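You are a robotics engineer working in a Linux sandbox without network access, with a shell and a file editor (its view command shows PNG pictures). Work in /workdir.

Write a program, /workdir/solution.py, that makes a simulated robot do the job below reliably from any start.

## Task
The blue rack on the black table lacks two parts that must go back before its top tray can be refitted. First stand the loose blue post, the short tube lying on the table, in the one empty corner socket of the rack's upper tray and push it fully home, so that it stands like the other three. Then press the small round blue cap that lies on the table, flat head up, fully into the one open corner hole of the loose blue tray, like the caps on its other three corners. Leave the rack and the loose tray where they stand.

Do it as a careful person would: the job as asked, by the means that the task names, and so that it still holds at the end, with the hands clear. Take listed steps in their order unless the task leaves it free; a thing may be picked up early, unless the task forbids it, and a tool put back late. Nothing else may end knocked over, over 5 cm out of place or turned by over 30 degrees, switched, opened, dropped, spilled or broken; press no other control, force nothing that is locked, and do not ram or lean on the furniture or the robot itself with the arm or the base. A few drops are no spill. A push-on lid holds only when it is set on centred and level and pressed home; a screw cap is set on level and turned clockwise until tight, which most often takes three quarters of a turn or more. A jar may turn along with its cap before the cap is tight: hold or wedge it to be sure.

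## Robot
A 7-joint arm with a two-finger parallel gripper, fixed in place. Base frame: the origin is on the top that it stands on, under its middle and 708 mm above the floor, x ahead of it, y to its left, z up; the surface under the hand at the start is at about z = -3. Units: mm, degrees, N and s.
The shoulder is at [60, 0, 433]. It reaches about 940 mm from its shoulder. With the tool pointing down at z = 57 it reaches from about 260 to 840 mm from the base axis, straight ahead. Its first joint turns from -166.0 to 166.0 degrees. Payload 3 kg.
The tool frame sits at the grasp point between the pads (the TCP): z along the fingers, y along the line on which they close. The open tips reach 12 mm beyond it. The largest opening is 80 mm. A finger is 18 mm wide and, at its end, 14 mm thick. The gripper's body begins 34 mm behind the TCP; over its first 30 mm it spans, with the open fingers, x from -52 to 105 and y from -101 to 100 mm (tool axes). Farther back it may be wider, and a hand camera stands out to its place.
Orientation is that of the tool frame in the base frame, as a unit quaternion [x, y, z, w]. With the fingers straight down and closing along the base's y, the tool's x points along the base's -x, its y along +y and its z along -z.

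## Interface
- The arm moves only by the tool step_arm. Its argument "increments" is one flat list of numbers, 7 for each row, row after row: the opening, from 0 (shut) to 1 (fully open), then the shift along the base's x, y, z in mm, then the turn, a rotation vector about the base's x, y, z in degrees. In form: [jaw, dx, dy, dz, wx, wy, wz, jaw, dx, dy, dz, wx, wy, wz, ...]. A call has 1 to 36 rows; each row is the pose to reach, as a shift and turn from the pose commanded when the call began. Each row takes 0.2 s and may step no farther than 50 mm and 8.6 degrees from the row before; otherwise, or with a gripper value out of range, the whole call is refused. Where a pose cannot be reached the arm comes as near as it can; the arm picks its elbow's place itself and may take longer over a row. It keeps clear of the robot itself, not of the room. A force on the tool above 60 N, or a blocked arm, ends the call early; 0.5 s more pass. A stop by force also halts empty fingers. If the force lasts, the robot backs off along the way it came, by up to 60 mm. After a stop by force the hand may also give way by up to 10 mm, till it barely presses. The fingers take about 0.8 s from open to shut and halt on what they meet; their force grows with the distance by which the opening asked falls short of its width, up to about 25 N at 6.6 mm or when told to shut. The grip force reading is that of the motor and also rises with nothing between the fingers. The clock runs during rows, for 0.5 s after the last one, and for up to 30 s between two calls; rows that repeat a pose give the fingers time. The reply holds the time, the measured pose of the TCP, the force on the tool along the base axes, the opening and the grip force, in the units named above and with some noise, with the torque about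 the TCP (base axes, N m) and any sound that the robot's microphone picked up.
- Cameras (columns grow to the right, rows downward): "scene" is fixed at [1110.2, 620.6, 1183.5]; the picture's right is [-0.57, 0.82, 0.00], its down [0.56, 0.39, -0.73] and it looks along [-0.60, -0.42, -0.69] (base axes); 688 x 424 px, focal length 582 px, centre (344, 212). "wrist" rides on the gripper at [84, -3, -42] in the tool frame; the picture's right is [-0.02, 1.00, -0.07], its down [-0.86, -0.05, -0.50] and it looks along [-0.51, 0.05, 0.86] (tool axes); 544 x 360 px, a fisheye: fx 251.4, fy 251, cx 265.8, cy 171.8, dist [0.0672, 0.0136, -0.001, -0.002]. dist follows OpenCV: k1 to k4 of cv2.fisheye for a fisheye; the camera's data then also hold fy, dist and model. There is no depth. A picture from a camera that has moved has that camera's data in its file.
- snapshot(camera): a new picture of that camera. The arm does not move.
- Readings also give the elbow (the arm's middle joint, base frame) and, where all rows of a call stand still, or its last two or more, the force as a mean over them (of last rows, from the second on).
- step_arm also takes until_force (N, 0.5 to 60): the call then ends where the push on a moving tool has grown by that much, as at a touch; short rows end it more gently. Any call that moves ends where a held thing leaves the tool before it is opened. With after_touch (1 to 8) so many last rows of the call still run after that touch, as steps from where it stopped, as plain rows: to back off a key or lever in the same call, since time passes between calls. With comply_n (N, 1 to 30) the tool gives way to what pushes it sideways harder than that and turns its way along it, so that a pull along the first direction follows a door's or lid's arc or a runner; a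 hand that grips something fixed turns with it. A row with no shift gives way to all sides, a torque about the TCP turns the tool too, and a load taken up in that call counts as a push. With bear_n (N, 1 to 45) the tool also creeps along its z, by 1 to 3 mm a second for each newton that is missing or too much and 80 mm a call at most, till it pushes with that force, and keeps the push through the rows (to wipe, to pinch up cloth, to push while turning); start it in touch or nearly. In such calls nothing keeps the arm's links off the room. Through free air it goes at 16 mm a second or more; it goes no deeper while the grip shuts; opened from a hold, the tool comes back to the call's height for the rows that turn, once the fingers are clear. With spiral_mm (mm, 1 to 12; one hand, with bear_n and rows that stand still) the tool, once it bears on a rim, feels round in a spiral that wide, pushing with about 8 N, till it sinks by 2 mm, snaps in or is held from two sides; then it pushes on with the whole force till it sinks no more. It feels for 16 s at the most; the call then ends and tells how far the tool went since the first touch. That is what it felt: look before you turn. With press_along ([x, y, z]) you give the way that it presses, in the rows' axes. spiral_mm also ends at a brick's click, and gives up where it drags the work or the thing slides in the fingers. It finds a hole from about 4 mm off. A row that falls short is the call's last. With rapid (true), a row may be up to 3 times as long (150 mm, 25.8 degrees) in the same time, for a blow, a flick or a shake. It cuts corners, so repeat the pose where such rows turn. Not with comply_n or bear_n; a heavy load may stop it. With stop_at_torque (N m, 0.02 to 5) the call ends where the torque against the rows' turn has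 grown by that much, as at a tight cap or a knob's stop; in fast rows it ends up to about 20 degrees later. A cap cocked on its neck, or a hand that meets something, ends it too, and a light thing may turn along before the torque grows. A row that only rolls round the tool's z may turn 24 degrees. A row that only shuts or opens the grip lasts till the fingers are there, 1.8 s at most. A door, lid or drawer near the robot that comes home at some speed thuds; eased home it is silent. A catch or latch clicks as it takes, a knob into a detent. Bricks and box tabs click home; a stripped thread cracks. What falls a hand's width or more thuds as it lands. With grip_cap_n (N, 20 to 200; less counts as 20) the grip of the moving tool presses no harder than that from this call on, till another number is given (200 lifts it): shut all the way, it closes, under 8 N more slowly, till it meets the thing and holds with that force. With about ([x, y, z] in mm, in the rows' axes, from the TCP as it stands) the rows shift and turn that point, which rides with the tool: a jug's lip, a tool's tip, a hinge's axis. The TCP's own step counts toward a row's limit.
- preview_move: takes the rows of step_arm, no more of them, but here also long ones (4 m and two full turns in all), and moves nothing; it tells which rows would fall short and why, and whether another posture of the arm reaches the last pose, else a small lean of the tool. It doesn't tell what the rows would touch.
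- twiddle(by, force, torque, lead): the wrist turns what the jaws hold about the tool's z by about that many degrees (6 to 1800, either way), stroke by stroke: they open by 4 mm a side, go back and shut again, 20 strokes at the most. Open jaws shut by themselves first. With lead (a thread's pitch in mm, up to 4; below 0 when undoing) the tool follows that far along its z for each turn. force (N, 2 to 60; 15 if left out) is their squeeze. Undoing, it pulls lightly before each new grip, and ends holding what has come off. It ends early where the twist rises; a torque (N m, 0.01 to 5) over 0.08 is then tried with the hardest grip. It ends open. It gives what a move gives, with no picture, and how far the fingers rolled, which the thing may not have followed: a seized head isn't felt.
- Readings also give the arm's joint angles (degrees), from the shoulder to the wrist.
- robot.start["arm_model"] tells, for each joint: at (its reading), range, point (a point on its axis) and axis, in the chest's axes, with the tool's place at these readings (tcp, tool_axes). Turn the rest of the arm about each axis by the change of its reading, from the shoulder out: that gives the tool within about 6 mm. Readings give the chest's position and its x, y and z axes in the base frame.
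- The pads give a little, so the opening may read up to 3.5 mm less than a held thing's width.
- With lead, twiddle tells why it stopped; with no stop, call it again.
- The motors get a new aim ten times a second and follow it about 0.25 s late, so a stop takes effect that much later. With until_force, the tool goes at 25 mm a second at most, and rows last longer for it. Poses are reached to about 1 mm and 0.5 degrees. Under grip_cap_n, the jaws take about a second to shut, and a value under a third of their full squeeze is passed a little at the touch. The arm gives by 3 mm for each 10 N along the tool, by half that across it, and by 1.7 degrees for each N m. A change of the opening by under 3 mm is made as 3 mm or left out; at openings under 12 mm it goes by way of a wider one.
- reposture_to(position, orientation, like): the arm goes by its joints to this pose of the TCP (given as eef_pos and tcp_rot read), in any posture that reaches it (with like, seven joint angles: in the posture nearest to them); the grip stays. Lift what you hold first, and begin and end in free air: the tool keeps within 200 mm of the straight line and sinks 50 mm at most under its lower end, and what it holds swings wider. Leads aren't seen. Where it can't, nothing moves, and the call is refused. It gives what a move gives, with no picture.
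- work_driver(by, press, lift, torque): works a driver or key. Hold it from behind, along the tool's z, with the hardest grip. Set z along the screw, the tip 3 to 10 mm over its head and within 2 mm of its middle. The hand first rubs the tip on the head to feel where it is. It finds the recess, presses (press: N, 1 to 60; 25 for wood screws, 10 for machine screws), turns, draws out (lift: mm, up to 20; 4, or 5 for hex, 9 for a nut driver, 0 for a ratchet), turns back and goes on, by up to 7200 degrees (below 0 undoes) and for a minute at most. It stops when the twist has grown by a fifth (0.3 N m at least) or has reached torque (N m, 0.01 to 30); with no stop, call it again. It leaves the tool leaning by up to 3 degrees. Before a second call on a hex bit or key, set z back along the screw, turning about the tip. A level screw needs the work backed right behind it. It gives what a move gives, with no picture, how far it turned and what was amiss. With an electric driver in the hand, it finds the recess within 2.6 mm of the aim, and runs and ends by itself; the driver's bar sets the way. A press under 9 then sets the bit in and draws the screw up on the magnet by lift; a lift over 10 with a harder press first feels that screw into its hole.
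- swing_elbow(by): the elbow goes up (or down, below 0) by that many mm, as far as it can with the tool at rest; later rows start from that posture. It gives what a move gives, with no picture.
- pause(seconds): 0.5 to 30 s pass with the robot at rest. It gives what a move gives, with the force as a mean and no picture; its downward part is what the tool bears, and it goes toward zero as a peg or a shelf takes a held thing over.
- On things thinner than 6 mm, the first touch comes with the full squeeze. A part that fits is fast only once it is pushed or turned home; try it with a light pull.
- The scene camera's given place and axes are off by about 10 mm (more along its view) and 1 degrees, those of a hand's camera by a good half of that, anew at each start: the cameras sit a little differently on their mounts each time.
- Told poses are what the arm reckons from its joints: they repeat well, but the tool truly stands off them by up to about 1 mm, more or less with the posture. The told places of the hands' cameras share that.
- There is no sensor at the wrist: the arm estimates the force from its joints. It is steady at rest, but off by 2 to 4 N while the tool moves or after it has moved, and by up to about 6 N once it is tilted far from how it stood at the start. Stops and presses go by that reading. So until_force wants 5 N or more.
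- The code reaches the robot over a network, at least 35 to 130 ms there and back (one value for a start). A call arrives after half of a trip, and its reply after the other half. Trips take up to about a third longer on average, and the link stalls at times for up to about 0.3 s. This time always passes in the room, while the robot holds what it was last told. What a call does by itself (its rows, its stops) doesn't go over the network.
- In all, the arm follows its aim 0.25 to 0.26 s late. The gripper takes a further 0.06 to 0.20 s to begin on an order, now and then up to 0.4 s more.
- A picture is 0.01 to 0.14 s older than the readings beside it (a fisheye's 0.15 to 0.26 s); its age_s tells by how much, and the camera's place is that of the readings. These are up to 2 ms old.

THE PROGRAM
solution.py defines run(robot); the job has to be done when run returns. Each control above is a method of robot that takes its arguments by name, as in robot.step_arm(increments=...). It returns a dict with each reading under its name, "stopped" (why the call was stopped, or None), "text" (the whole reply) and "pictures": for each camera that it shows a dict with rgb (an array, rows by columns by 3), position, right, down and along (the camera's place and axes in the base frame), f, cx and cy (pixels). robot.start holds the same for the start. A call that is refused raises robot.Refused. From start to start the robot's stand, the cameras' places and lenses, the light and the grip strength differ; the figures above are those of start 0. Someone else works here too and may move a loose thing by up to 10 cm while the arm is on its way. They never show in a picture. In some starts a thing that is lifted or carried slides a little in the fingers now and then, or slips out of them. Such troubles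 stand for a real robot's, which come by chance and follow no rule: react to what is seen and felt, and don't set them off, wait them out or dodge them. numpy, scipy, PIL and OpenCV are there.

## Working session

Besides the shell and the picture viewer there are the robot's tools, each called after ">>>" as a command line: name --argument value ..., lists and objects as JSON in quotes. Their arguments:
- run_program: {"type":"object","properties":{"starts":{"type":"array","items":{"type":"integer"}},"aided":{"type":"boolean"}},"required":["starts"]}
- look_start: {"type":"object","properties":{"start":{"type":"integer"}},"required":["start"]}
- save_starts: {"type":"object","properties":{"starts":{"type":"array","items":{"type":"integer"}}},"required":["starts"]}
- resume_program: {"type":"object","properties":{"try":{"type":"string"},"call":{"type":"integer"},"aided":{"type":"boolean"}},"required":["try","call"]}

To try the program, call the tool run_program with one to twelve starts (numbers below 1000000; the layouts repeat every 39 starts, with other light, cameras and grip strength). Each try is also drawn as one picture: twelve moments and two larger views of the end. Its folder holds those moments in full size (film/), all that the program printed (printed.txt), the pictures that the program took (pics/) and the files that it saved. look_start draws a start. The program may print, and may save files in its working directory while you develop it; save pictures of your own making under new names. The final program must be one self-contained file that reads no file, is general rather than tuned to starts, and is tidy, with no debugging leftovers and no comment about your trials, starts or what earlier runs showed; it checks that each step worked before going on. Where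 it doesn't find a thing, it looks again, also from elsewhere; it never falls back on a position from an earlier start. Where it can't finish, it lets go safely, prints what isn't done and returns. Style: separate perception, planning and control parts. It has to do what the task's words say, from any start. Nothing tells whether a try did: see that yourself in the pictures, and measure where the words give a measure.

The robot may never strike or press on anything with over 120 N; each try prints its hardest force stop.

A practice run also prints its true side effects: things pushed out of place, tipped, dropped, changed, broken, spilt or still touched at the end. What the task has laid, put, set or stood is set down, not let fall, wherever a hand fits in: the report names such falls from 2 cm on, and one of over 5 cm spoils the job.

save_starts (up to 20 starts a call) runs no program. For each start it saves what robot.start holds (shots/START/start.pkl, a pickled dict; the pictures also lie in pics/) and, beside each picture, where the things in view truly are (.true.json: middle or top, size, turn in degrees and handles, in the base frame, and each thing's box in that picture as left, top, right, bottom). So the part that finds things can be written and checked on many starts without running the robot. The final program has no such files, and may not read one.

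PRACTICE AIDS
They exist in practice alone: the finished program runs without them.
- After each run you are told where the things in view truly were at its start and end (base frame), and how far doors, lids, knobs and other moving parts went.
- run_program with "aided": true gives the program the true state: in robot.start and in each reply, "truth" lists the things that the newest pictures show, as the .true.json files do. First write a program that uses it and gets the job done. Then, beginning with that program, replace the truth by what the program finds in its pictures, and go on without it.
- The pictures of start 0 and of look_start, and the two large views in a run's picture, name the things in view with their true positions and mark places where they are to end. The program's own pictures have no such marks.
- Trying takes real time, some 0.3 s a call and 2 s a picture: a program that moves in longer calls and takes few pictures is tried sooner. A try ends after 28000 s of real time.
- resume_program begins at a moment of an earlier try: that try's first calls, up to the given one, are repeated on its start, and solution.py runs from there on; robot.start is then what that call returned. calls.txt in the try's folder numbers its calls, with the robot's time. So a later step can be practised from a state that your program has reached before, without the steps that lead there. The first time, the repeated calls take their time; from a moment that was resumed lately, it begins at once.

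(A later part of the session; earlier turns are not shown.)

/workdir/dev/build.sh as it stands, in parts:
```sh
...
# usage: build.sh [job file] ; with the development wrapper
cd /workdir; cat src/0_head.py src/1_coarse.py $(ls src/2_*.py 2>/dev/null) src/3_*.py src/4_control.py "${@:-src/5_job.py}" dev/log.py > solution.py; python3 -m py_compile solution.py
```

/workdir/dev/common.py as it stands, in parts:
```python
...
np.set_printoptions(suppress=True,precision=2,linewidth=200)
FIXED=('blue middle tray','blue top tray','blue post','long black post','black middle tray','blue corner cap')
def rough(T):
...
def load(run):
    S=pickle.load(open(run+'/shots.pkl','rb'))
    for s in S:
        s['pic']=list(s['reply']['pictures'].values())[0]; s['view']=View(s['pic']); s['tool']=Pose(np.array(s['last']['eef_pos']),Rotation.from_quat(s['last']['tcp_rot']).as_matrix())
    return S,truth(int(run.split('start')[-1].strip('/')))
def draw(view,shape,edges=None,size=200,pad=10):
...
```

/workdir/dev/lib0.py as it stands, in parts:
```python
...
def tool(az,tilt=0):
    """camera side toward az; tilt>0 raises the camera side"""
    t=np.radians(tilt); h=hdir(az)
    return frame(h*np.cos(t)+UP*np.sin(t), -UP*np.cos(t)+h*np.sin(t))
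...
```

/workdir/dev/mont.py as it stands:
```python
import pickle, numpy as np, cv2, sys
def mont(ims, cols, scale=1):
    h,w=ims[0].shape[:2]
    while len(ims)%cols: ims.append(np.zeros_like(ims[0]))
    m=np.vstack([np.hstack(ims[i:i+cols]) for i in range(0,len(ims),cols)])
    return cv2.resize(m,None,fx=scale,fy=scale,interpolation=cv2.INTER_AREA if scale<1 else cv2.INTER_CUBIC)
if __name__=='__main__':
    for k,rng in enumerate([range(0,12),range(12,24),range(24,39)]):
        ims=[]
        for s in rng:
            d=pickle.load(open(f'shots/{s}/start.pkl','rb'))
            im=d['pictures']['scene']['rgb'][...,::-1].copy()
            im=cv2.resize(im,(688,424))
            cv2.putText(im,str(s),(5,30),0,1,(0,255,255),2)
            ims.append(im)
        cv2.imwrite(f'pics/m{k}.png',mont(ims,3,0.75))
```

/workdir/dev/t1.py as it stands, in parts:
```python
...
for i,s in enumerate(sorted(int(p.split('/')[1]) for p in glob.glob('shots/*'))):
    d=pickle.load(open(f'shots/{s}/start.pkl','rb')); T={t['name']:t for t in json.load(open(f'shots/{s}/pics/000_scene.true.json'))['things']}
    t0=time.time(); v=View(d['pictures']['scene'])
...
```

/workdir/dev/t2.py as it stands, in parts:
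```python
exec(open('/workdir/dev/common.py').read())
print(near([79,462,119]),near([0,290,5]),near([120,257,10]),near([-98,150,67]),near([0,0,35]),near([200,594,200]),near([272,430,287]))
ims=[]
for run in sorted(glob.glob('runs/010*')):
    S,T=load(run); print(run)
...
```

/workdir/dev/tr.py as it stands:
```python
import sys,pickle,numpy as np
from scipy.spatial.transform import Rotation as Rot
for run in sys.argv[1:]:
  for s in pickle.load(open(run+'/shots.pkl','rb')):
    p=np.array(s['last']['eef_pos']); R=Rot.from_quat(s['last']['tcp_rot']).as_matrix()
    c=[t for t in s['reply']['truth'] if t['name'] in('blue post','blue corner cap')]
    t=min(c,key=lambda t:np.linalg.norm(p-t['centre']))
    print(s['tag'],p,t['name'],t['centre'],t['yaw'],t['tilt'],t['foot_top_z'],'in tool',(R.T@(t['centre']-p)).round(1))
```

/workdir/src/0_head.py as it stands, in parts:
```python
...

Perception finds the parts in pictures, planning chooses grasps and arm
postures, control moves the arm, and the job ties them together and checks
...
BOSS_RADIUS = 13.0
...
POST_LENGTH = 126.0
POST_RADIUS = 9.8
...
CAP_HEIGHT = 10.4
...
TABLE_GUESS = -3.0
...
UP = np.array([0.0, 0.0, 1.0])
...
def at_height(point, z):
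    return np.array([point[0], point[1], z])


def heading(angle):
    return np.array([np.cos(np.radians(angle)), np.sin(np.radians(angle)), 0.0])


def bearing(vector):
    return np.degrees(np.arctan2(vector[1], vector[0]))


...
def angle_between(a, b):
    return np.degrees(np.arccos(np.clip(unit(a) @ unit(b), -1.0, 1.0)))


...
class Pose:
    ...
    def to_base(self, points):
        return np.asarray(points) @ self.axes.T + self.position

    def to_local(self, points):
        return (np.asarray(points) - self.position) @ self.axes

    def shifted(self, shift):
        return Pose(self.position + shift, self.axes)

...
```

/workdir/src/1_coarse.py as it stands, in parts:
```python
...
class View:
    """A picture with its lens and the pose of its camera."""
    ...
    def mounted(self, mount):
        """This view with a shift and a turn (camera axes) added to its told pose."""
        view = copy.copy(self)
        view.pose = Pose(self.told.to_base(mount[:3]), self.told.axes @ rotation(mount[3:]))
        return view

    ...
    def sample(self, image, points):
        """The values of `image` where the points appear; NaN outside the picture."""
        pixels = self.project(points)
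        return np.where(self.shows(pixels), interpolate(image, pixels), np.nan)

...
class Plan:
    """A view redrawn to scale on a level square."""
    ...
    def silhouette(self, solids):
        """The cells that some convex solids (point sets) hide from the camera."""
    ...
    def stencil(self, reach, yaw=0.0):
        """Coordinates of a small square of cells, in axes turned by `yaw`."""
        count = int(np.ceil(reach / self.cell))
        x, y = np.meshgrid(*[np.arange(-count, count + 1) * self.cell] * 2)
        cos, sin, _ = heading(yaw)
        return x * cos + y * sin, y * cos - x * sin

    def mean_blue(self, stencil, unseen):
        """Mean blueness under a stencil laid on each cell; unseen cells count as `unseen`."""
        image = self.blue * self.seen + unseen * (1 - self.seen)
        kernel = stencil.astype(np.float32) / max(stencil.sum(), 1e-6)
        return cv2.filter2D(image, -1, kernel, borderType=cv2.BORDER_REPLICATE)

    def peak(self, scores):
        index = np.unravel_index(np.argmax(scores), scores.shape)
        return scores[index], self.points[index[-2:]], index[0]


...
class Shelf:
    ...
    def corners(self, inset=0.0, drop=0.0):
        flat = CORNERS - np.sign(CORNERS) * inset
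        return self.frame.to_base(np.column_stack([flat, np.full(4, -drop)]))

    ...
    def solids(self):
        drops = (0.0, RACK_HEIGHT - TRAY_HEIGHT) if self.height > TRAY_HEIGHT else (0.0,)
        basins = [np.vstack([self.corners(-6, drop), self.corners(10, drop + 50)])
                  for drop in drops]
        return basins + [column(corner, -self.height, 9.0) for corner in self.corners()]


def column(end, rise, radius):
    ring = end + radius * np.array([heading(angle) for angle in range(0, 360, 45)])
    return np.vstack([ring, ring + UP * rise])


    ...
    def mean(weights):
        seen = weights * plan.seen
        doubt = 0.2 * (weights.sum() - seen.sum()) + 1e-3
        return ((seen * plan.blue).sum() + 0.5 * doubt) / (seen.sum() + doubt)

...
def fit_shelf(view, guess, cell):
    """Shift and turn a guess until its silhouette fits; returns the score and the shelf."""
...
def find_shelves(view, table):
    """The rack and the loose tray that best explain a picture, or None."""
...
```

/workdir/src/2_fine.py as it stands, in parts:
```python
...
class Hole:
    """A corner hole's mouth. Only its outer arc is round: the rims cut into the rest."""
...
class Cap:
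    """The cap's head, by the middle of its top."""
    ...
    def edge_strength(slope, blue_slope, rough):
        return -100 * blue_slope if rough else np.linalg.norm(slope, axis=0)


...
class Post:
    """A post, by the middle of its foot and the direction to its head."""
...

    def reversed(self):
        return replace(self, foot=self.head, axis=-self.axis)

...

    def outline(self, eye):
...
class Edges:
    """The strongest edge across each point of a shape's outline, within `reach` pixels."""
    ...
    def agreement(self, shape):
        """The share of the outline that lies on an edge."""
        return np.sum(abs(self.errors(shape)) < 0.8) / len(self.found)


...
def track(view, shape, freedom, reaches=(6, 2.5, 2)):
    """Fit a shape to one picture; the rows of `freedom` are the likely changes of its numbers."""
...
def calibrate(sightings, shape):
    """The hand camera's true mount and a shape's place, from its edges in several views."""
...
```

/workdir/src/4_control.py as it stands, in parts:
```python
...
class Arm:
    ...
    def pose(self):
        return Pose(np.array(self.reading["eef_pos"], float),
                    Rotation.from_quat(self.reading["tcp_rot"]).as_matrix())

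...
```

View /workdir/pics/v.png

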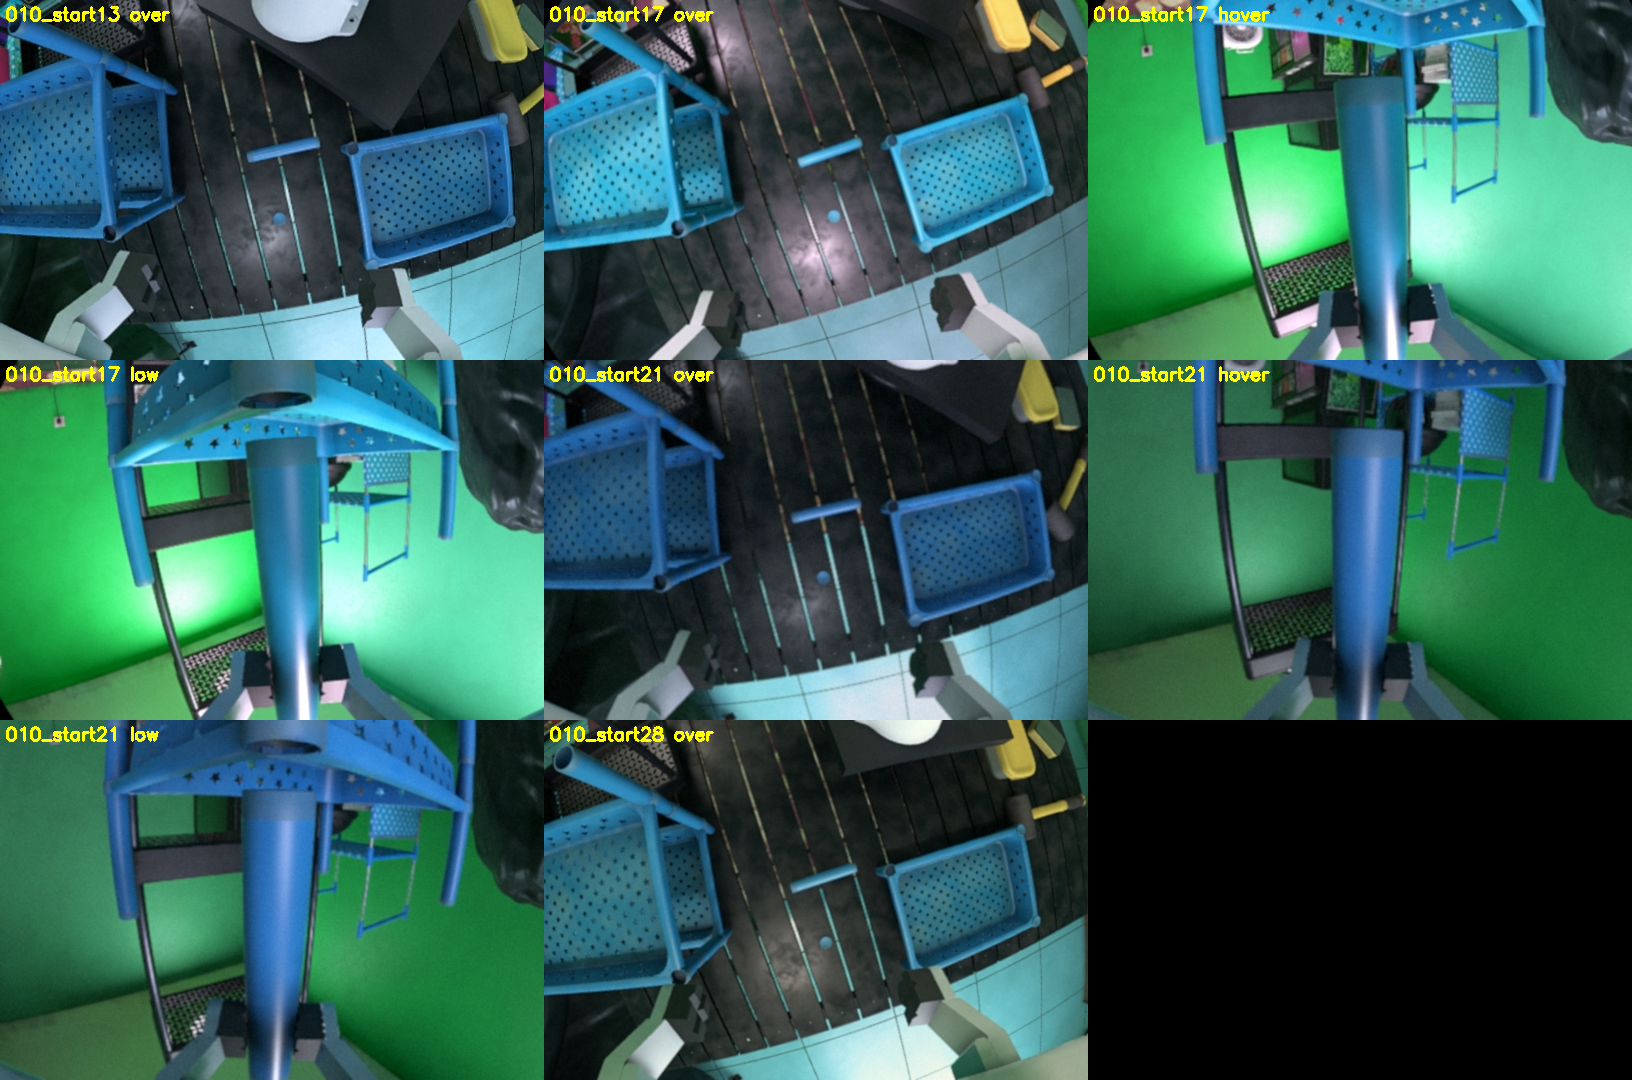

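```bash
cd /workdir && sed -i 's/^HOLE_RADIUS = .*/HOLE_RADIUS = 10.0/; s/^CAP_RADIUS = .*/CAP_RADIUS = 11.7/' src/0_head.py && python3 - <<'EOF'
import re
s=open('src/2_fine.py').read()
i=s.index('def spot_hole')
s=s[:i]
s=s.replace('''    def reversed(self):
        return replace(self, foot=self.head, axis=-self.axis)
''','''    def reversed(self):
        return replace(self, foot=self.head, axis=-self.axis)

    def carried(self, pose):
        return replace(self, foot=pose.to_base(self.foot), axis=pose.axes @ self.axis)
''')
open('src/2_fine.py','w').write(s)
h=open('src/0_head.py').read()
h=h.replace('''        return Pose(self.position + shift, self.axes)
''','''        return Pose(self.position + shift, self.axes)

    def inverse(self):
        return Pose(self.to_local(np.zeros(3)), self.axes.T)
''')
open('src/0_head.py','w').write(h)
EOF
cat > src/2_parts.py <<'EOF'
# --------------------------------------------------------------------------
# Perception: the open holes and the loose parts
# --------------------------------------------------------------------------

def sectors(x, y, inner, outer):
    """Stencils for the eighths of a ring."""
    radius, sector = np.hypot(x, y), np.floor(np.arctan2(y, x) / np.pi * 4) % 8
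    return [(radius > inner) & (radius < outer) & (sector == k) for k in range(8)]


def spot_hole(view, guess, reach):
    """The likeness and place of the best dark, blue-rimmed disc near a guess."""
    plan = Plan(view, guess.centre, reach + 20.0, 0.7)
    light = np.log(np.nan_to_num(view.sample(view.rgb[..., 1:].sum(axis=2), plan.points)) + 30)
    x, y = plan.stencil(BOSS_RADIUS)

    def means(stencils):
        return np.array([cv2.filter2D(light, -1, stencil / stencil.sum()) for stencil in stencils])

    rim = sectors(x, y, HOLE_RADIUS + 0.5, BOSS_RADIUS)
    steps = means(rim) - means(sectors(x, y, HOLE_RADIUS - 4.5, HOLE_RADIUS - 1))
    likeness = np.sort(steps, axis=0)[:4].mean(axis=0) * (plan.mean_blue(sum(rim), -5.0) > 0.2)
    likeness[np.linalg.norm(plan.points - guess.centre, axis=-1) > reach] = -1
    score, centre, _ = plan.peak(likeness)
    return score, replace(guess, centre=centre)


def table_plan(view, middle, reach, covers):
    """A plan of the table around a spot, less what the solids `covers` hide."""
    plan = Plan(view, middle, reach, max(reach / 150, 1.0))
    plan.seen *= cv2.GaussianBlur(plan.silhouette(covers), (0, 0), 4.0 / plan.cell) < 0.1
    return plan


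def spot_post(view, near, reach, covers):
    """The likeness and place of the best post lying around a spot on the table."""
    plan = table_plan(view, near + UP * POST_RADIUS, reach + POST_LENGTH / 2, covers)
    yaws = np.arange(0.0, 180.0, 4.0)
    scores = []
    for yaw in yaws:
        x, y = plan.stencil(POST_LENGTH / 2 + 20, yaw)
        outside = np.maximum(abs(x) - POST_LENGTH / 2, abs(y) - POST_RADIUS)
        scores.append(plan.mean_blue(outside < -1, 0.3)
                      - plan.mean_blue((outside > 2) & (outside < 12), 0.2))
    score, centre, turn = plan.peak(np.array(scores))
    axis = heading(yaws[turn])
    return score, Post(centre - axis * POST_LENGTH / 2, axis)


def spot_cap(view, near, reach, covers):
    """The likeness and place of the best cap lying around a spot on the table."""
    plan = table_plan(view, near + UP * CAP_HEIGHT, reach + 30, covers)
    x, y = plan.stencil(2 * CAP_RADIUS)
    inside = [plan.mean_blue(part, 0.0) for part in sectors(x, y, 0, CAP_RADIUS - 1)]
    around = [plan.mean_blue(part, 0.3) for part in sectors(x, y, CAP_RADIUS + 2, 2 * CAP_RADIUS)]
    likeness = np.sort(inside, axis=0)[:4].mean(axis=0) - np.sort(around, axis=0)[-2:].mean(axis=0)
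    score, centre, _ = plan.peak(likeness)
    return score, Cap(centre)


def post_freedom(shifts, tilts, radius=0.0):
    """Rows for `track` that shift a post's foot, swing its head and change its radius."""
    return ([[*shift, 0, 0, 0, 0] for shift in shifts] + [[0, 0, 0, 0, *tilt] for tilt in tilts]
            + [[0, 0, 0, radius, 0, 0, 0]])


def fit_lying_post(view, guess):
    across = np.cross(UP, guess.axis)
    return track(view, guess, post_freedom([5 * guess.axis, 5 * across], [8 * across], 0.5),
                 (14, 5, 2.5, 2))


def fit_held_post(view, guess, tool):
    """The fingers let a post slide and swing only in the plane of their pads."""
    x, y, z = tool.axes.T
    swing = np.cross(y, guess.axis)
    return track(view, guess, post_freedom([8 * x, y, 5 * z], [8 * swing, y]),
                 (24, 10, 5, 2.5, 2))


EOF
cat > dev/t3.py <<'EOF'
exec(open('/workdir/dev/common.py').read())
ims=[]
for run in sorted(glob.glob('runs/010*')):
    S,T=load(run); print(run); D={s['tag']:s for s in S}
    st=pickle.load(open(run+'/start.pkl','rb'))
    rack,tray=find_shelves(View(st['pictures']['scene']),TABLE_GUESS)
    v=D['over']['view']
    for nm,sh,key in(('rack',rack,'sock'),('tray',tray,'hole')):
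        sc,f=fit_shelf(v,sh,3.0); r=[spot_hole(v,Hole(c,0),25) for c in f.corners()]; k=np.argmax([a for a,b in r])
        print(nm,round(sc,2),'scene err',sh.corners()[k]-T[key],'over',f.corners()[k]-T[key],'spot',np.array([a for a,b in r]),r[k][1].centre-T[key])
        if nm=='rack': rack=f
        else: tray=f
    cov=rack.solids()+tray.solids(); mid=at_height((rack.top+tray.top)/2,-3)
    t=time.time(); a,p=spot_post(v,mid,350,cov); b,c=spot_cap(v,mid,350,cov); print('post',round(a,2),p.centre-T['post'],'cap',round(b,2),c.centre-T['cap'],time.time()-t)
    a,_=spot_post(v,mid,350,cov+[np.vstack([column(p.foot,10,20),column(p.head,10,20)])]); b,_=spot_cap(v,mid,350,cov+[column(c.centre,10,20)]); print('  next best',a,b)
    E=[]
    for s in S:
        if s['tag'].startswith('sock'):
            sc,h=spot_hole(s['view'],Hole(T['sock'],T['yaw']-144.3),20); h,e=track(s['view'],h,np.diag([3,3,0,.3]),(4,2)); E.append(e)
    m,h=calibrate(E,h); print('mount',m,h.centre-T['sock'],h.radius)
    for it in range(2):
        E=[Edges(e.view.mounted(m),h,2.5) for e in E]; m,h=calibrate(E,h); print('mount',m,h.centre-T['sock'],h.radius,np.array([e.agreement(h) for e in E]))
    for tag in('cap0','cap3','pre'):
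        v=D[tag]['view'].mounted(m); a,p=spot_post(v,at_height(T['post'],T['table']),110,cov); p,e=fit_lying_post(v,p); ims.append(draw(v,p,e,270))
        print(tag,round(a,2),p.centre-T['post'],round(bearing(p.axis)-T['yaw'],1),'r',round(p.radius,2),round(e.agreement(p),2))
    if p.axis@heading(T['yaw']+90)<0: p=p.reversed()
    v=D['open']['view'].mounted(m); p,e=fit_lying_post(v,replace(p,shown=62)); print('open',p.centre-T['post'],'r',round(p.radius,2),round(e.agreement(p),2),'tcp z over table',D['open']['tool'].position[2]-T['table'])
    held=p.carried(D['open']['tool'].inverse()); print(held)
    for tag in('shut','lift','hover','low'):
        if tag not in D: ims.append(np.zeros((270,270,3),np.uint8)); continue
        v=D[tag]['view'].mounted(m); tool=D[tag]['tool']; p,e=fit_held_post(v,held.carried(tool),tool); held=p.carried(tool.inverse())
        tr=[t for t in D[tag]['reply']['truth'] if t['name']=='blue post']; t=min(tr,key=lambda t:np.linalg.norm(tool.position-t['centre']))
        print(tag,held.foot,held.axis*57.3,round(e.agreement(p),2),'vs truth',p.centre-t['centre'],t['tilt'])
        if tag!='shut': ims.append(draw(v,p,e,270))
cv2.imwrite('pics/v.png',mont(ims,6))
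EOF
python3 dev/t3.py
```

```text
runs/010_start13
rack 0.78 scene err [-11.06 -10.8    3.97] over [-0.75 -2.59  3.97] spot [0.53 0.1  0.   0.  ] [-2.35 -2.79  3.97]
tray 0.73 scene err [-24.29  -8.46   3.97] over [-4.04 -0.4   3.97] spot [0.07 0.08 0.17 0.04] [-21.74  -4.8    3.97]
post 0.9 [-0.27 -3.12  3.86] cap 0.76 [ 0.59 -2.66  3.97] 0.7092540264129639
  next best 0.37880564 0.15726829
mount [ 4.12  3.47  3.11  0.06 -0.03 -0.06] [0.47 0.12 1.31] 10.150947887542703
mount [ 4.11  3.45  3.06  0.03 -0.03 -0.08] [0.45 0.07 1.42] 10.194983420637456 [0.84 0.97 1.   0.94 0.81 0.9  1.  ]
mount [ 4.11  3.43  3.06  0.03 -0.03 -0.08] [0.45 0.07 1.4 ] 10.191296254279164 [0.77 0.97 0.97 0.94 0.9  0.84 1.  ]
cap0 0.85 [-0.96 -0.03 -0.11] 270.0 r 10.0 0.95
cap3 0.8 [ 1.71 -0.89 -0.11] 269.7 r 9.81 0.89
pre 0.94 [ 0.97 -0.84 -0.11] 270.0 r 9.96 0.89
open [ 0.35 -1.22 -0.11] r 9.94 1.0 tcp z over table 15.568133595360324
Post(foot=array([77.99, -0.19, 27.32]), axis=array([-0.96,  0.  , -0.26]), radius=np.float64(9.938493686680799), shown=62)
shut [77.91 -0.27 27.38] [-55.07  -0.01 -15.84] 1.0 vs truth [ 0.64 -1.98  0.38] 90
lift [78.   -0.22 27.21] [-55.2   -0.04 -15.39] 1.0 vs truth [ 0.43 -1.78  0.42] 90
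runs/010_start17
rack 0.78 scene err [  0.65 -24.43   0.98] over [1.44 1.34 0.98] spot [0.3 0.1 0.  0. ] [1.24 0.44 0.98]
tray 0.78 scene err [-205.43  200.2     0.98] over [-214.22  210.8     0.98] spot [0.06 0.14 0.12 0.09] [-222.12  193.8     0.98]
post 0.83 [ 1.36 -3.54  0.87] cap 0.5 [ 0.05 -4.43  0.98] 0.709625244140625
  next best 0.41297966 0.13588446
mount [ 3.14 -0.62 -1.69 -0.08  0.14  0.09] [-0.09  0.34  2.06] 9.850604680548273
mount [ 3.12 -0.66 -1.71 -0.08  0.14  0.09] [-0.1   0.29  1.98] 9.893068380011217 [0.65 0.94 0.97 0.97 0.84 0.97 1.  ]
mount [ 3.13 -0.67 -1.73 -0.08  0.14  0.09] [-0.1   0.29  1.98] 9.893013647924027 [0.65 0.94 0.97 0.97 0.94 0.97 0.94]
cap0 0.86 [-1.    0.15 -0.11] 270.4 r 9.89 1.0
cap3 0.86 [ 0.93 -1.28 -0.11] 270.3 r 9.82 0.82
pre 0.89 [ 0.17 -0.68 -0.11] 270.2 r 9.86 1.0
open [ 0.   -1.2  -0.11] r 9.8 1.0 tcp z over table 15.180147982776575
Post(foot=array([77.85, -1.37, 26.28]), axis=array([-0.97,  0.  , -0.26]), radius=np.float64(9.801611114830001), shown=62)
shut [77.82 -0.98 26.42] [-55.28   0.53 -15.09] 0.98 vs truth [ 0.04 -0.89  0.08] 90
lift [77.7  -0.74 26.22] [-55.35   0.57 -14.8 ] 0.98 vs truth [ 0.51 -1.34 -0.61] 90
hover [79.2  -0.57 24.55] [-56.64   0.21  -8.65] 0.53 vs truth [-0.75 -3.78  0.37] 177
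low [85.55  0.14 21.11] [-56.59   0.58  -8.95] 0.68 vs truth [ 0.14  1.96 -4.56] 175
runs/010_start21
rack 0.7 scene err [-11.37  -4.09   5.98] over [1.13 6.63 5.98] spot [0.35 0.09 0.   0.  ] [-6.07  8.53  5.98]
tray 0.83 scene err [-11.16 -10.58   5.98] over [ 3.41 -1.27  5.98] spot [0.07 0.05 0.23 0.12] [5.31 2.03 5.98]
post 0.83 [2.1  5.04 5.86] cap 0.82 [-0.43  3.14  5.98] 0.6910514831542969
  next best 0.23817669 0.13948125
mount [-1.19  0.32 -4.39  0.33 -0.08 -0.23] [0.08 0.55 1.29] 9.887204092676912
mount [-1.18  0.26 -4.41  0.35 -0.08 -0.22] [0.08 0.56 1.1 ] 9.891043679741784 [0.81 0.94 0.87 0.84 0.9  0.77 1.  ]
mount [-1.17  0.28 -4.39  0.35 -0.09 -0.22] [0.07 0.56 1.14] 9.887534458076445 [0.81 0.94 0.9  0.9  0.87 0.84 1.  ]
cap0 0.84 [-1.1   0.93 -0.11] 270.3 r 10.09 0.97
cap3 0.81 [ 1.61 -0.45 -0.11] 270.1 r 9.83 0.77
pre 0.94 [ 0.36 -0.39 -0.11] 270.1 r 9.98 0.97
open [ 0.15 -0.47 -0.11] r 9.86 0.96 tcp z over table 15.076249307200738
Post(foot=array([78.1 ,  0.43, 26.27]), axis=array([-0.97,  0.  , -0.26]), radius=np.float64(9.863697452652467), shown=62)
shut [78.05  0.39 26.4 ] [-55.31  -0.23 -14.95] 0.98 vs truth [-0.2  -0.61 -0.09] 90
lift [77.95 -0.02 27.1 ] [-55.29  -0.12 -15.06] 1.0 vs truth [-0.29 -1.   -0.78] 90
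hover [78.56 -0.25 26.51] [-55.72   0.14 -13.35] 0.91 vs truth [-0.22 -0.28  1.25] 178
low [81.17 -0.7  23.64] [-56.31   0.52 -10.61] 0.88 vs truth [-0.58 -0.   -1.23] 175
runs/010_start28
rack 0.69 scene err [ 11.84 -35.17   5.96] over [3.18 8.2  5.96] spot [0.   0.   0.26 0.14] [-0.52 12.2   5.96]
tray 0.85 scene err [  9.11 -36.09   5.96] over [-0.01 -0.04  5.96] spot [0.06 0.06 0.19 0.05] [-14.91  -9.34   5.96]
post 0.78 [2.4  5.51 5.85] cap 0.49 [0.72 5.33 5.96] 0.6876606941223145
  next best 0.5286268 0.09849805
mount [-5.81  1.2  -4.4   0.25 -0.02 -0.28] [0.29 0.45 1.16] 9.947561713731268
mount [-5.81  1.16 -4.43  0.24 -0.03 -0.29] [0.24 0.42 1.1 ] 10.003457814610286 [0.81 1.   1.   0.9  0.97 1.   0.97]
mount [-5.81  1.14 -4.46  0.24 -0.03 -0.29] [0.25 0.42 1.08] 9.997161257919014 [0.87 1.   1.   0.94 1.   1.   0.97]
cap0 0.85 [-0.26  1.89 -0.11] 270.1 r 10.06 0.88
cap3 0.87 [ 0.04 -0.22 -0.11] 269.9 r 9.89 0.89
pre 0.92 [ 0.17 -0.24 -0.11] 269.9 r 9.98 1.0
open [-0.15 -0.09 -0.11] r 9.88 0.95 tcp z over table 15.36408114808683
Post(foot=array([78.88,  0.57, 26.95]), axis=array([-0.97, -0.01, -0.26]), radius=np.float64(9.879369841673038), shown=62)
shut [78.84  0.39 27.16] [-55.21  -0.17 -15.35] 0.96 vs truth [ 0.2  -0.41  0.07] 90
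lift [78.67  0.2  27.13] [-55.29  -0.1  -15.04] 1.0 vs truth [-0.02  0.01 -0.69] 90
```

View /workdir/pics/v.png

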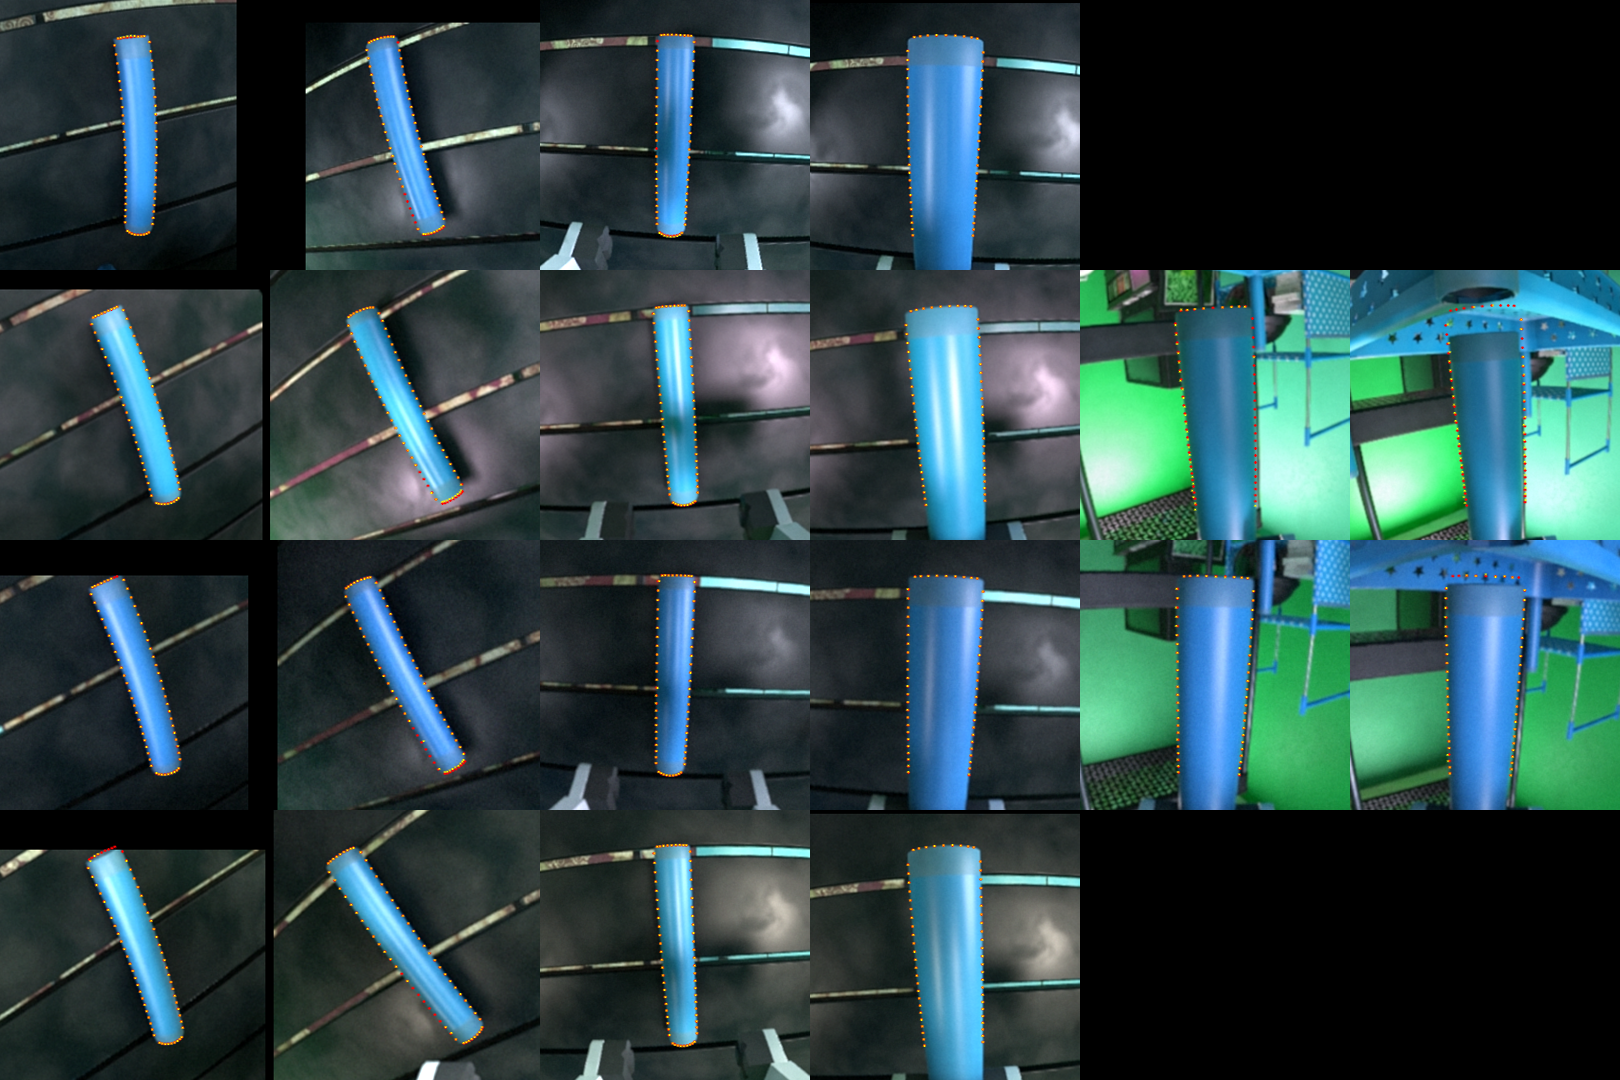

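```bash
cd /workdir && python3 dev/tr.py runs/010_start17 runs/010_start21 runs/004_start0 | grep -E "^(shut|lift|hover|st|low|side)" ; cat > dev/t4.py <<'EOF'
exec(open('/workdir/dev/common.py').read())
ims=[];b=[]
for run,tags in(('runs/010_start17',('hover','low')),('runs/010_start21',('hover','low')),('runs/004_start0',('side','side5'))):
    S,T=load(run); D={s['tag']:s for s in S}
    for t in tags:
        v=D[t]['view']; ims.append(v.rgb[0:300,210:350,::-1].astype(np.uint8)); b.append(cv2.cvtColor((v.blue[0:300,210:350]*255).astype(np.uint8),cv2.COLOR_GRAY2BGR))
cv2.imwrite('pics/v.png',mont(ims+b,6,2))
EOF
python3 dev/t4.py; grep -n "" runs/010_start17/log.txt | tail -18 | cut -c1-200
```

```text
shut [438.7  91.9  11.2] blue post [425.0, 106.0, 6.0] -135.0 90 [-4.0, 16.0] in tool [17.7  0.2 10.1]
lift [438.8  91.3  90.6] blue post [425.0, 106.0, 86.0] -135.0 90 [76.0, 96.0] in tool [18.3  0.5  9.7]
hover [599.3  -5.8 406.6] blue post [598.0, -12.0, 386.0] 174.0 177 [322.0, 449.0] in tool [18.3 -0.2 11.4]
st-1 [562.8 -35.4 347.1] blue post [564.0, -33.0, 325.0] 173.0 152 [265.0, 386.0] in tool [18.5  0.7 12.3]
st1 [622.  -46.  346.1] blue post [623.0, -44.0, 325.0] 174.0 152 [264.0, 385.0] in tool [17.5  0.6 12. ]
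low [598.1  -6.2 328.9] blue post [598.0, -13.0, 308.0] 175.0 175 [244.0, 372.0] in tool [18.4  1.  12. ]
shut [399.3   1.8   6.1] blue post [387.0, 17.0, 1.0] -139.0 90 [-9.0, 11.0] in tool [17.6  0.7 10. ]
lift [400.5   2.5  85.9] blue post [388.0, 18.0, 81.0] -139.0 90 [71.0, 91.0] in tool [17.9  0.7 10. ]
hover [ 552.5 -105.5  402. ] blue post [551.0, -112.0, 381.0] 164.0 178 [318.0, 445.0] in tool [18.6  0.  11.8]
st-1 [ 514.6 -133.3  342. ] blue post [515.0, -130.0, 320.0] 164.0 153 [260.0, 381.0] in tool [19.  -0.4 11.6]
st1 [ 573.8 -147.2  340.3] blue post [574.0, -144.0, 319.0] 164.0 152 [258.0, 380.0] in tool [18.3 -0.5 11.3]
low [ 552.  -105.7  324.5] blue post [551.0, -112.0, 304.0] 160.0 175 [240.0, 368.0] in tool [18.1  0.4 11.5]
shut [325.2  73.1  13.5] blue post [312.0, 89.0, 7.0] -141.0 90 [-3.0, 16.0] in tool [18.3 -0.2 11.7]
lift [325.5  72.6 163.6] blue post [313.0, 89.0, 157.0] -141.0 90 [147.0, 166.0] in tool [18.2  0.6 11.7]
side [473.4 -45.7 366.8] blue post [473.0, -56.0, 346.0] 163.0 178 [283.0, 409.0] in tool [17.4  0.6 15.4]
side12 [474.3 -38.9 329.4] blue post [473.0, -50.0, 309.0] 163.0 179 [246.0, 372.0] in tool [16.8 -0.  16.1]
side5 [473.5 -39.5 323.7] blue post [473.0, -50.0, 303.0] 163.0 179 [239.0, 366.0] in tool [17.3  0.7 15.5]
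50:50 step_ 61.0 [438.7, 91.4, 91.0] F [-2.0, -0.7, 1.7] g 18.0 q [5, 26, 8, 147, 33, 18, 26] {'d': [-0.0, -0.2, 79.8]} 
51:51 pause 62.0 [438.8, 91.3, 90.6] F [-2.2, -0.7, 1.7] g 18.0 q [5, 26, 8, 147, 33, 18, 26] {} 
52:52 snap lift
53:53 repos 65.4 [518.4, 42.7, 436.3] F [-1.0, 0.9, 1.0] g 17.8 q [52, 9, -42, 109, -12, 99, 78] {'like': [56, 9, -45, 109, -11, 99, 78]} 
54:54 repos 68.1 [599.3, -5.7, 406.7] F [0.3, 3.2, 1.5] g 18.0 q [85, 74, -86, 113, -1, 72, 96] {'like': [85, 74, -86, 113, -1, 72, 96]} 
55:55 pause 69.2 [599.3, -5.8, 406.6] F [0.2, 3.2, 1.6] g 18.0 q [85, 73, -86, 113, -1, 72, 96] {} 
56:56 snap hover
57:57 step_ 70.8 [562.6, -35.4, 346.9] F [-2.4, 2.2, 1.2] g 18.0 q [88, 58, -86, 127, 11, 59, 93] {'d': [-36.0, -29.8, -60.2]} 
58:58 pause 71.8 [562.8, -35.4, 347.1] F [-2.4, 2.6, 1.2] g 18.0 q [88, 59, -86, 127, 11, 59, 93] {} 
59:59 snap st-1
60:60 step_ 73.0 [622.4, -46.2, 346.1] F [-1.7, 1.6, 0.3] g 18.0 q [77, 60, -81, 115, 11, 61, 92] {'d': [59.7, -10.2, -0.7]} 
61:61 pause 74.1 [622.0, -46.0, 346.1] F [-1.8, 1.7, 0.4] g 18.0 q [77, 60, -81, 115, 11, 61, 92] {} 
62:62 snap st1
63:63 step_ 75.9 [599.2, -5.1, 329.4] F [-0.6, 4.0, 1.0] g 18.0 q [83, 76, -78, 112, 2, 70, 102] {'d': [-23.2, 40.4, -17.2]} 
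64:64 step_ 76.9 [599.2, -5.2, 328.4] F [0.1, 3.1, 1.3] g 18.0 q [83, 76, -78, 113, 2, 69, 102] {'d': [-0.4, -0.5, -0.5]} 
65:65 step_ 77.8 [598.1, -6.3, 328.9] F [-0.4, 2.9, 0.6] g 17.8 q [83, 76, -78, 113, 2, 69, 102] {'d': [-0.4, -0.4, 0.5]} 
66:66 pause 78.9 [598.1, -6.2, 328.9] F [-0.4, 2.9, 0.6] g 17.8 q [83, 76, -78, 113, 2, 69, 102] {} 
67:67 snap low
```

View /workdir/pics/v.png

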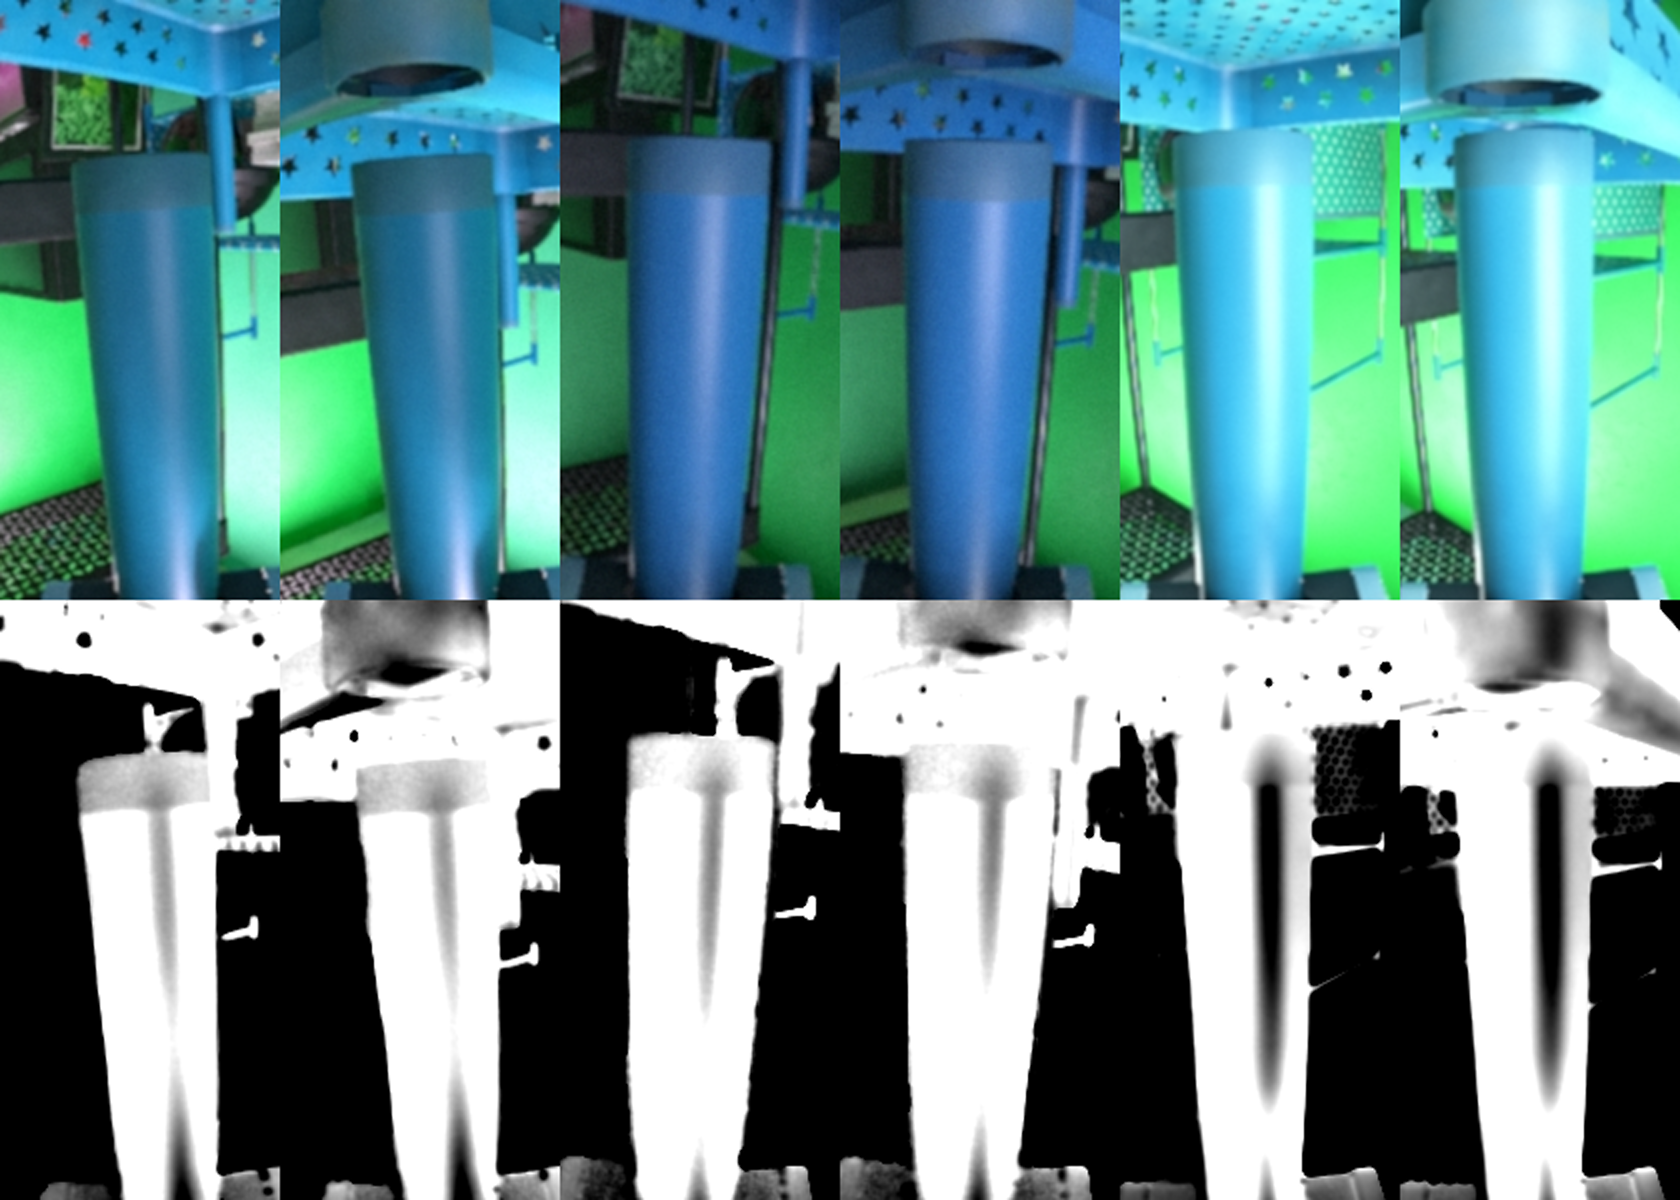

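```bash
cd /workdir && python3 - <<'EOF'
s=open('src/2_fine.py').read()
s=s.replace("return -100 * blue_slope if rough else np.linalg.norm(slope, axis=0)","return -100 * blue_slope if rough else slope[0] - slope[2]")
open('src/2_fine.py','w').write(s)
EOF
cat > dev/t5.py <<'EOF'
exec(open('/workdir/dev/common.py').read())
for run in ['runs/010_start17','runs/010_start21','runs/004_start0']:
    S,T=load(run); print(run); D={s['tag']:s for s in S}
    E=[];m=np.zeros(6)
    for s in S:
        if s['tag'].startswith('sock'):
            sc,h=spot_hole(s['view'],Hole(T['sock'],T['yaw']-144.3),20); h,e=track(s['view'],h,np.diag([3,3,0,.3]),(4,2)); E.append(e)
    if E: m,h=calibrate(E,h)
    ax=heading(T['yaw']+90); p=Post(T['post']-63*ax,ax,shown=62)
    v=D['open']['view'].mounted(m); p,e=fit_lying_post(v,p); p,e=fit_lying_post(v,p); print('open',p.centre-T['post'],'r',round(p.radius,2),round(e.agreement(p),2),'tcp z over table',D['open']['tool'].position[2]-T['table'])
    held=p.carried(D['open']['tool'].inverse())
    for tag in('shut','lift','hover','st-1','st1','low','side','side12','side5'):
        if tag not in D: continue
        v=D[tag]['view'].mounted(m); tool=D[tag]['tool']; p,e=fit_held_post(v,held.carried(tool),tool); h=p.carried(tool.inverse())
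        tr=[t for t in D[tag]['reply']['truth'] if t['name']=='blue post']; t=min(tr,key=lambda t:np.linalg.norm(tool.position-t['centre']))
        at=lambda x: h.foot+h.axis*(x-h.foot[0])/h.axis[0]
        print(tag,h.foot,'z@78,40',at(78)[2].round(2),at(40)[2].round(2),h.axis*57.3,round(e.agreement(p),2),'vs truth',tool.axes.T@(p.centre-t['centre']),'tilt',t['tilt'],round(angle_between(p.axis,-UP),1),'lean',round(angle_between(tool.axes[:,2],-UP),1))
EOF
python3 dev/t5.py
```

```text
runs/010_start17
open [ 0.03 -1.23  0.  ] r 9.76 1.0 tcp z over table 15.180147982776575
shut [77.75 -0.95 26.4 ] z@78,40 26.47 15.87 [-55.19   0.46 -15.39] 1.0 vs truth [-0.59 -0.63 -0.6 ] tilt 90 90.7 lean 14.9
lift [77.7  -0.7  26.14] z@78,40 26.22 16.09 [-55.36   0.55 -14.77] 1.0 vs truth [-1.43 -0.57  0.21] tilt 90 89.8 lean 15.1
hover [78.56 -0.61 25.95] z@78,40 25.83 17.99 [-56.12   0.2  -11.59] 0.75 vs truth [-1.42 -0.16  1.79] tilt 177 176.7 lean 75.1
st-1 [77.84  0.9  29.35] z@78,40 29.39 18.73 [-55.16  -1.19 -15.47] 0.39 vs truth [-1.34 -1.12  0.03] tilt 152 155.4 lean 49.8
st1 [79.89 -0.06 23.91] z@78,40 23.62 17.71 [-56.62  -0.17  -8.8 ] 0.46 vs truth [ 0.14 -0.88  2.25] tilt 152 148.7 lean 49.8
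low [79.65 -0.32 26.19] z@78,40 25.87 18.5 [-56.25   0.83 -10.91] 0.53 vs truth [-0.61 -0.38  2.24] tilt 175 175.7 lean 74.8
runs/010_start21
open [ 0.1  -0.45  0.  ] r 9.87 0.96 tcp z over table 15.076249307200738
shut [77.89  0.5  26.68] z@78,40 26.71 15.95 [-55.13  -0.36 -15.61] 0.96 vs truth [-0.3  -0.58 -0.44] tilt 90 90.9 lean 14.9
lift [78.01  0.03 27.12] z@78,40 27.12 16.9 [-55.33  -0.14 -14.88] 1.0 vs truth [-0.74 -0.85  0.81] tilt 90 89.8 lean 15.2
hover [78.66 -0.26 26.93] z@78,40 26.79 18.66 [-56.03   0.22 -11.98] 0.84 vs truth [-1.53 -0.07  1.92] tilt 178 177.2 lean 75.1
st-1 [78.56 -0.26 27.2 ] z@78,40 27.06 17.84 [-55.68   0.05 -13.52] 0.65 vs truth [-1.64  0.24  0.73] tilt 153 153.7 lean 50.0
st1 [79.85 -0.11 27.56] z@78,40 26.92 13.69 [-54.11   0.72 -18.84] 0.4 vs truth [ 2.03  1.14 -4.47] tilt 152 159.0 lean 49.9
low [80.35 -0.47 24.52] z@78,40 24.08 16.91 [-56.31   0.13 -10.63] 0.65 vs truth [ 0.34 -0.78  1.32] tilt 175 175.5 lean 74.8
runs/004_start0
open [ 4.61 -0.9   0.  ] r 9.97 0.98 tcp z over table 16.558182224395704
shut [74.88  3.65 27.96] z@78,40 28.82 18.37 [-55.25  -0.45 -15.19] 1.0 vs truth [-4.11  3.36 -0.41] tilt 90 90.3 lean 15.1
lift [75.11  3.71 27.96] z@78,40 28.72 18.7 [-55.41  -0.26 -14.61] 1.0 vs truth [-4.    2.79  0.19] tilt 90 89.8 lean 15.0
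side [74.9   3.81 29.81] z@78,40 30.39 23.4 [-56.35  -0.13 -10.37] 0.82 vs truth [-4.44  3.04  3.04] tilt 178 175.2 lean 74.8
side12 [73.77  3.52 29.98] z@78,40 30.75 23.85 [-56.38  -0.05 -10.23] 0.68 vs truth [-5.05  3.51  2.66] tilt 179 175.3 lean 75.0
side5 [73.78  3.82 29.82] z@78,40 30.59 23.69 [-56.38  -0.11 -10.23] 0.65 vs truth [-5.47  3.04  3.06] tilt 179 175.2 lean 74.9
```

```bash
cd /workdir && cat > dev/t6.py <<'EOF'
exec(open('/workdir/dev/common.py').read())
rows=[]
for run,tags in(('runs/010_start17',('shut','lift','hover','st-1','st1','low')),('runs/010_start21',('shut','lift','hover','st-1','st1','low')),('runs/004_start0',('shut','lift','side','side12','side5','side5'))):
    S,T=load(run); D={s['tag']:s for s in S}
    col=[]
    for r in (115,170,230,265):
        for t in tags:
            v=D[t]['view']; im=v.rgb[r-3:r+3,235:335,::-1]; im=im*min(200/im[:,35:65,0].mean(),3); col.append(np.clip(im,0,255).astype(np.uint8))
        col.append(np.zeros((3,100,3),np.uint8))
    rows.append(cv2.resize(np.vstack(col),None,fx=5,fy=5,interpolation=cv2.INTER_CUBIC))
top=np.hstack(rows)
ims=[]
for run,tags in(('runs/010_start17',('lift','hover')),('runs/010_start21',('lift','hover')),('runs/004_start0',('lift','side'))):
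    S,T=load(run); D={s['tag']:s for s in S}
    ims.append(np.vstack([cv2.resize((255*(D[t]['view'].rgb[260:360,205:372,::-1]/255)**.7).astype(np.uint8),(500,300),interpolation=cv2.INTER_CUBIC) for t in tags]))
cv2.imwrite('pics/v.png',np.vstack([top,np.hstack(ims)]))
EOF
python3 dev/t6.py
```

```text
(no output)
```

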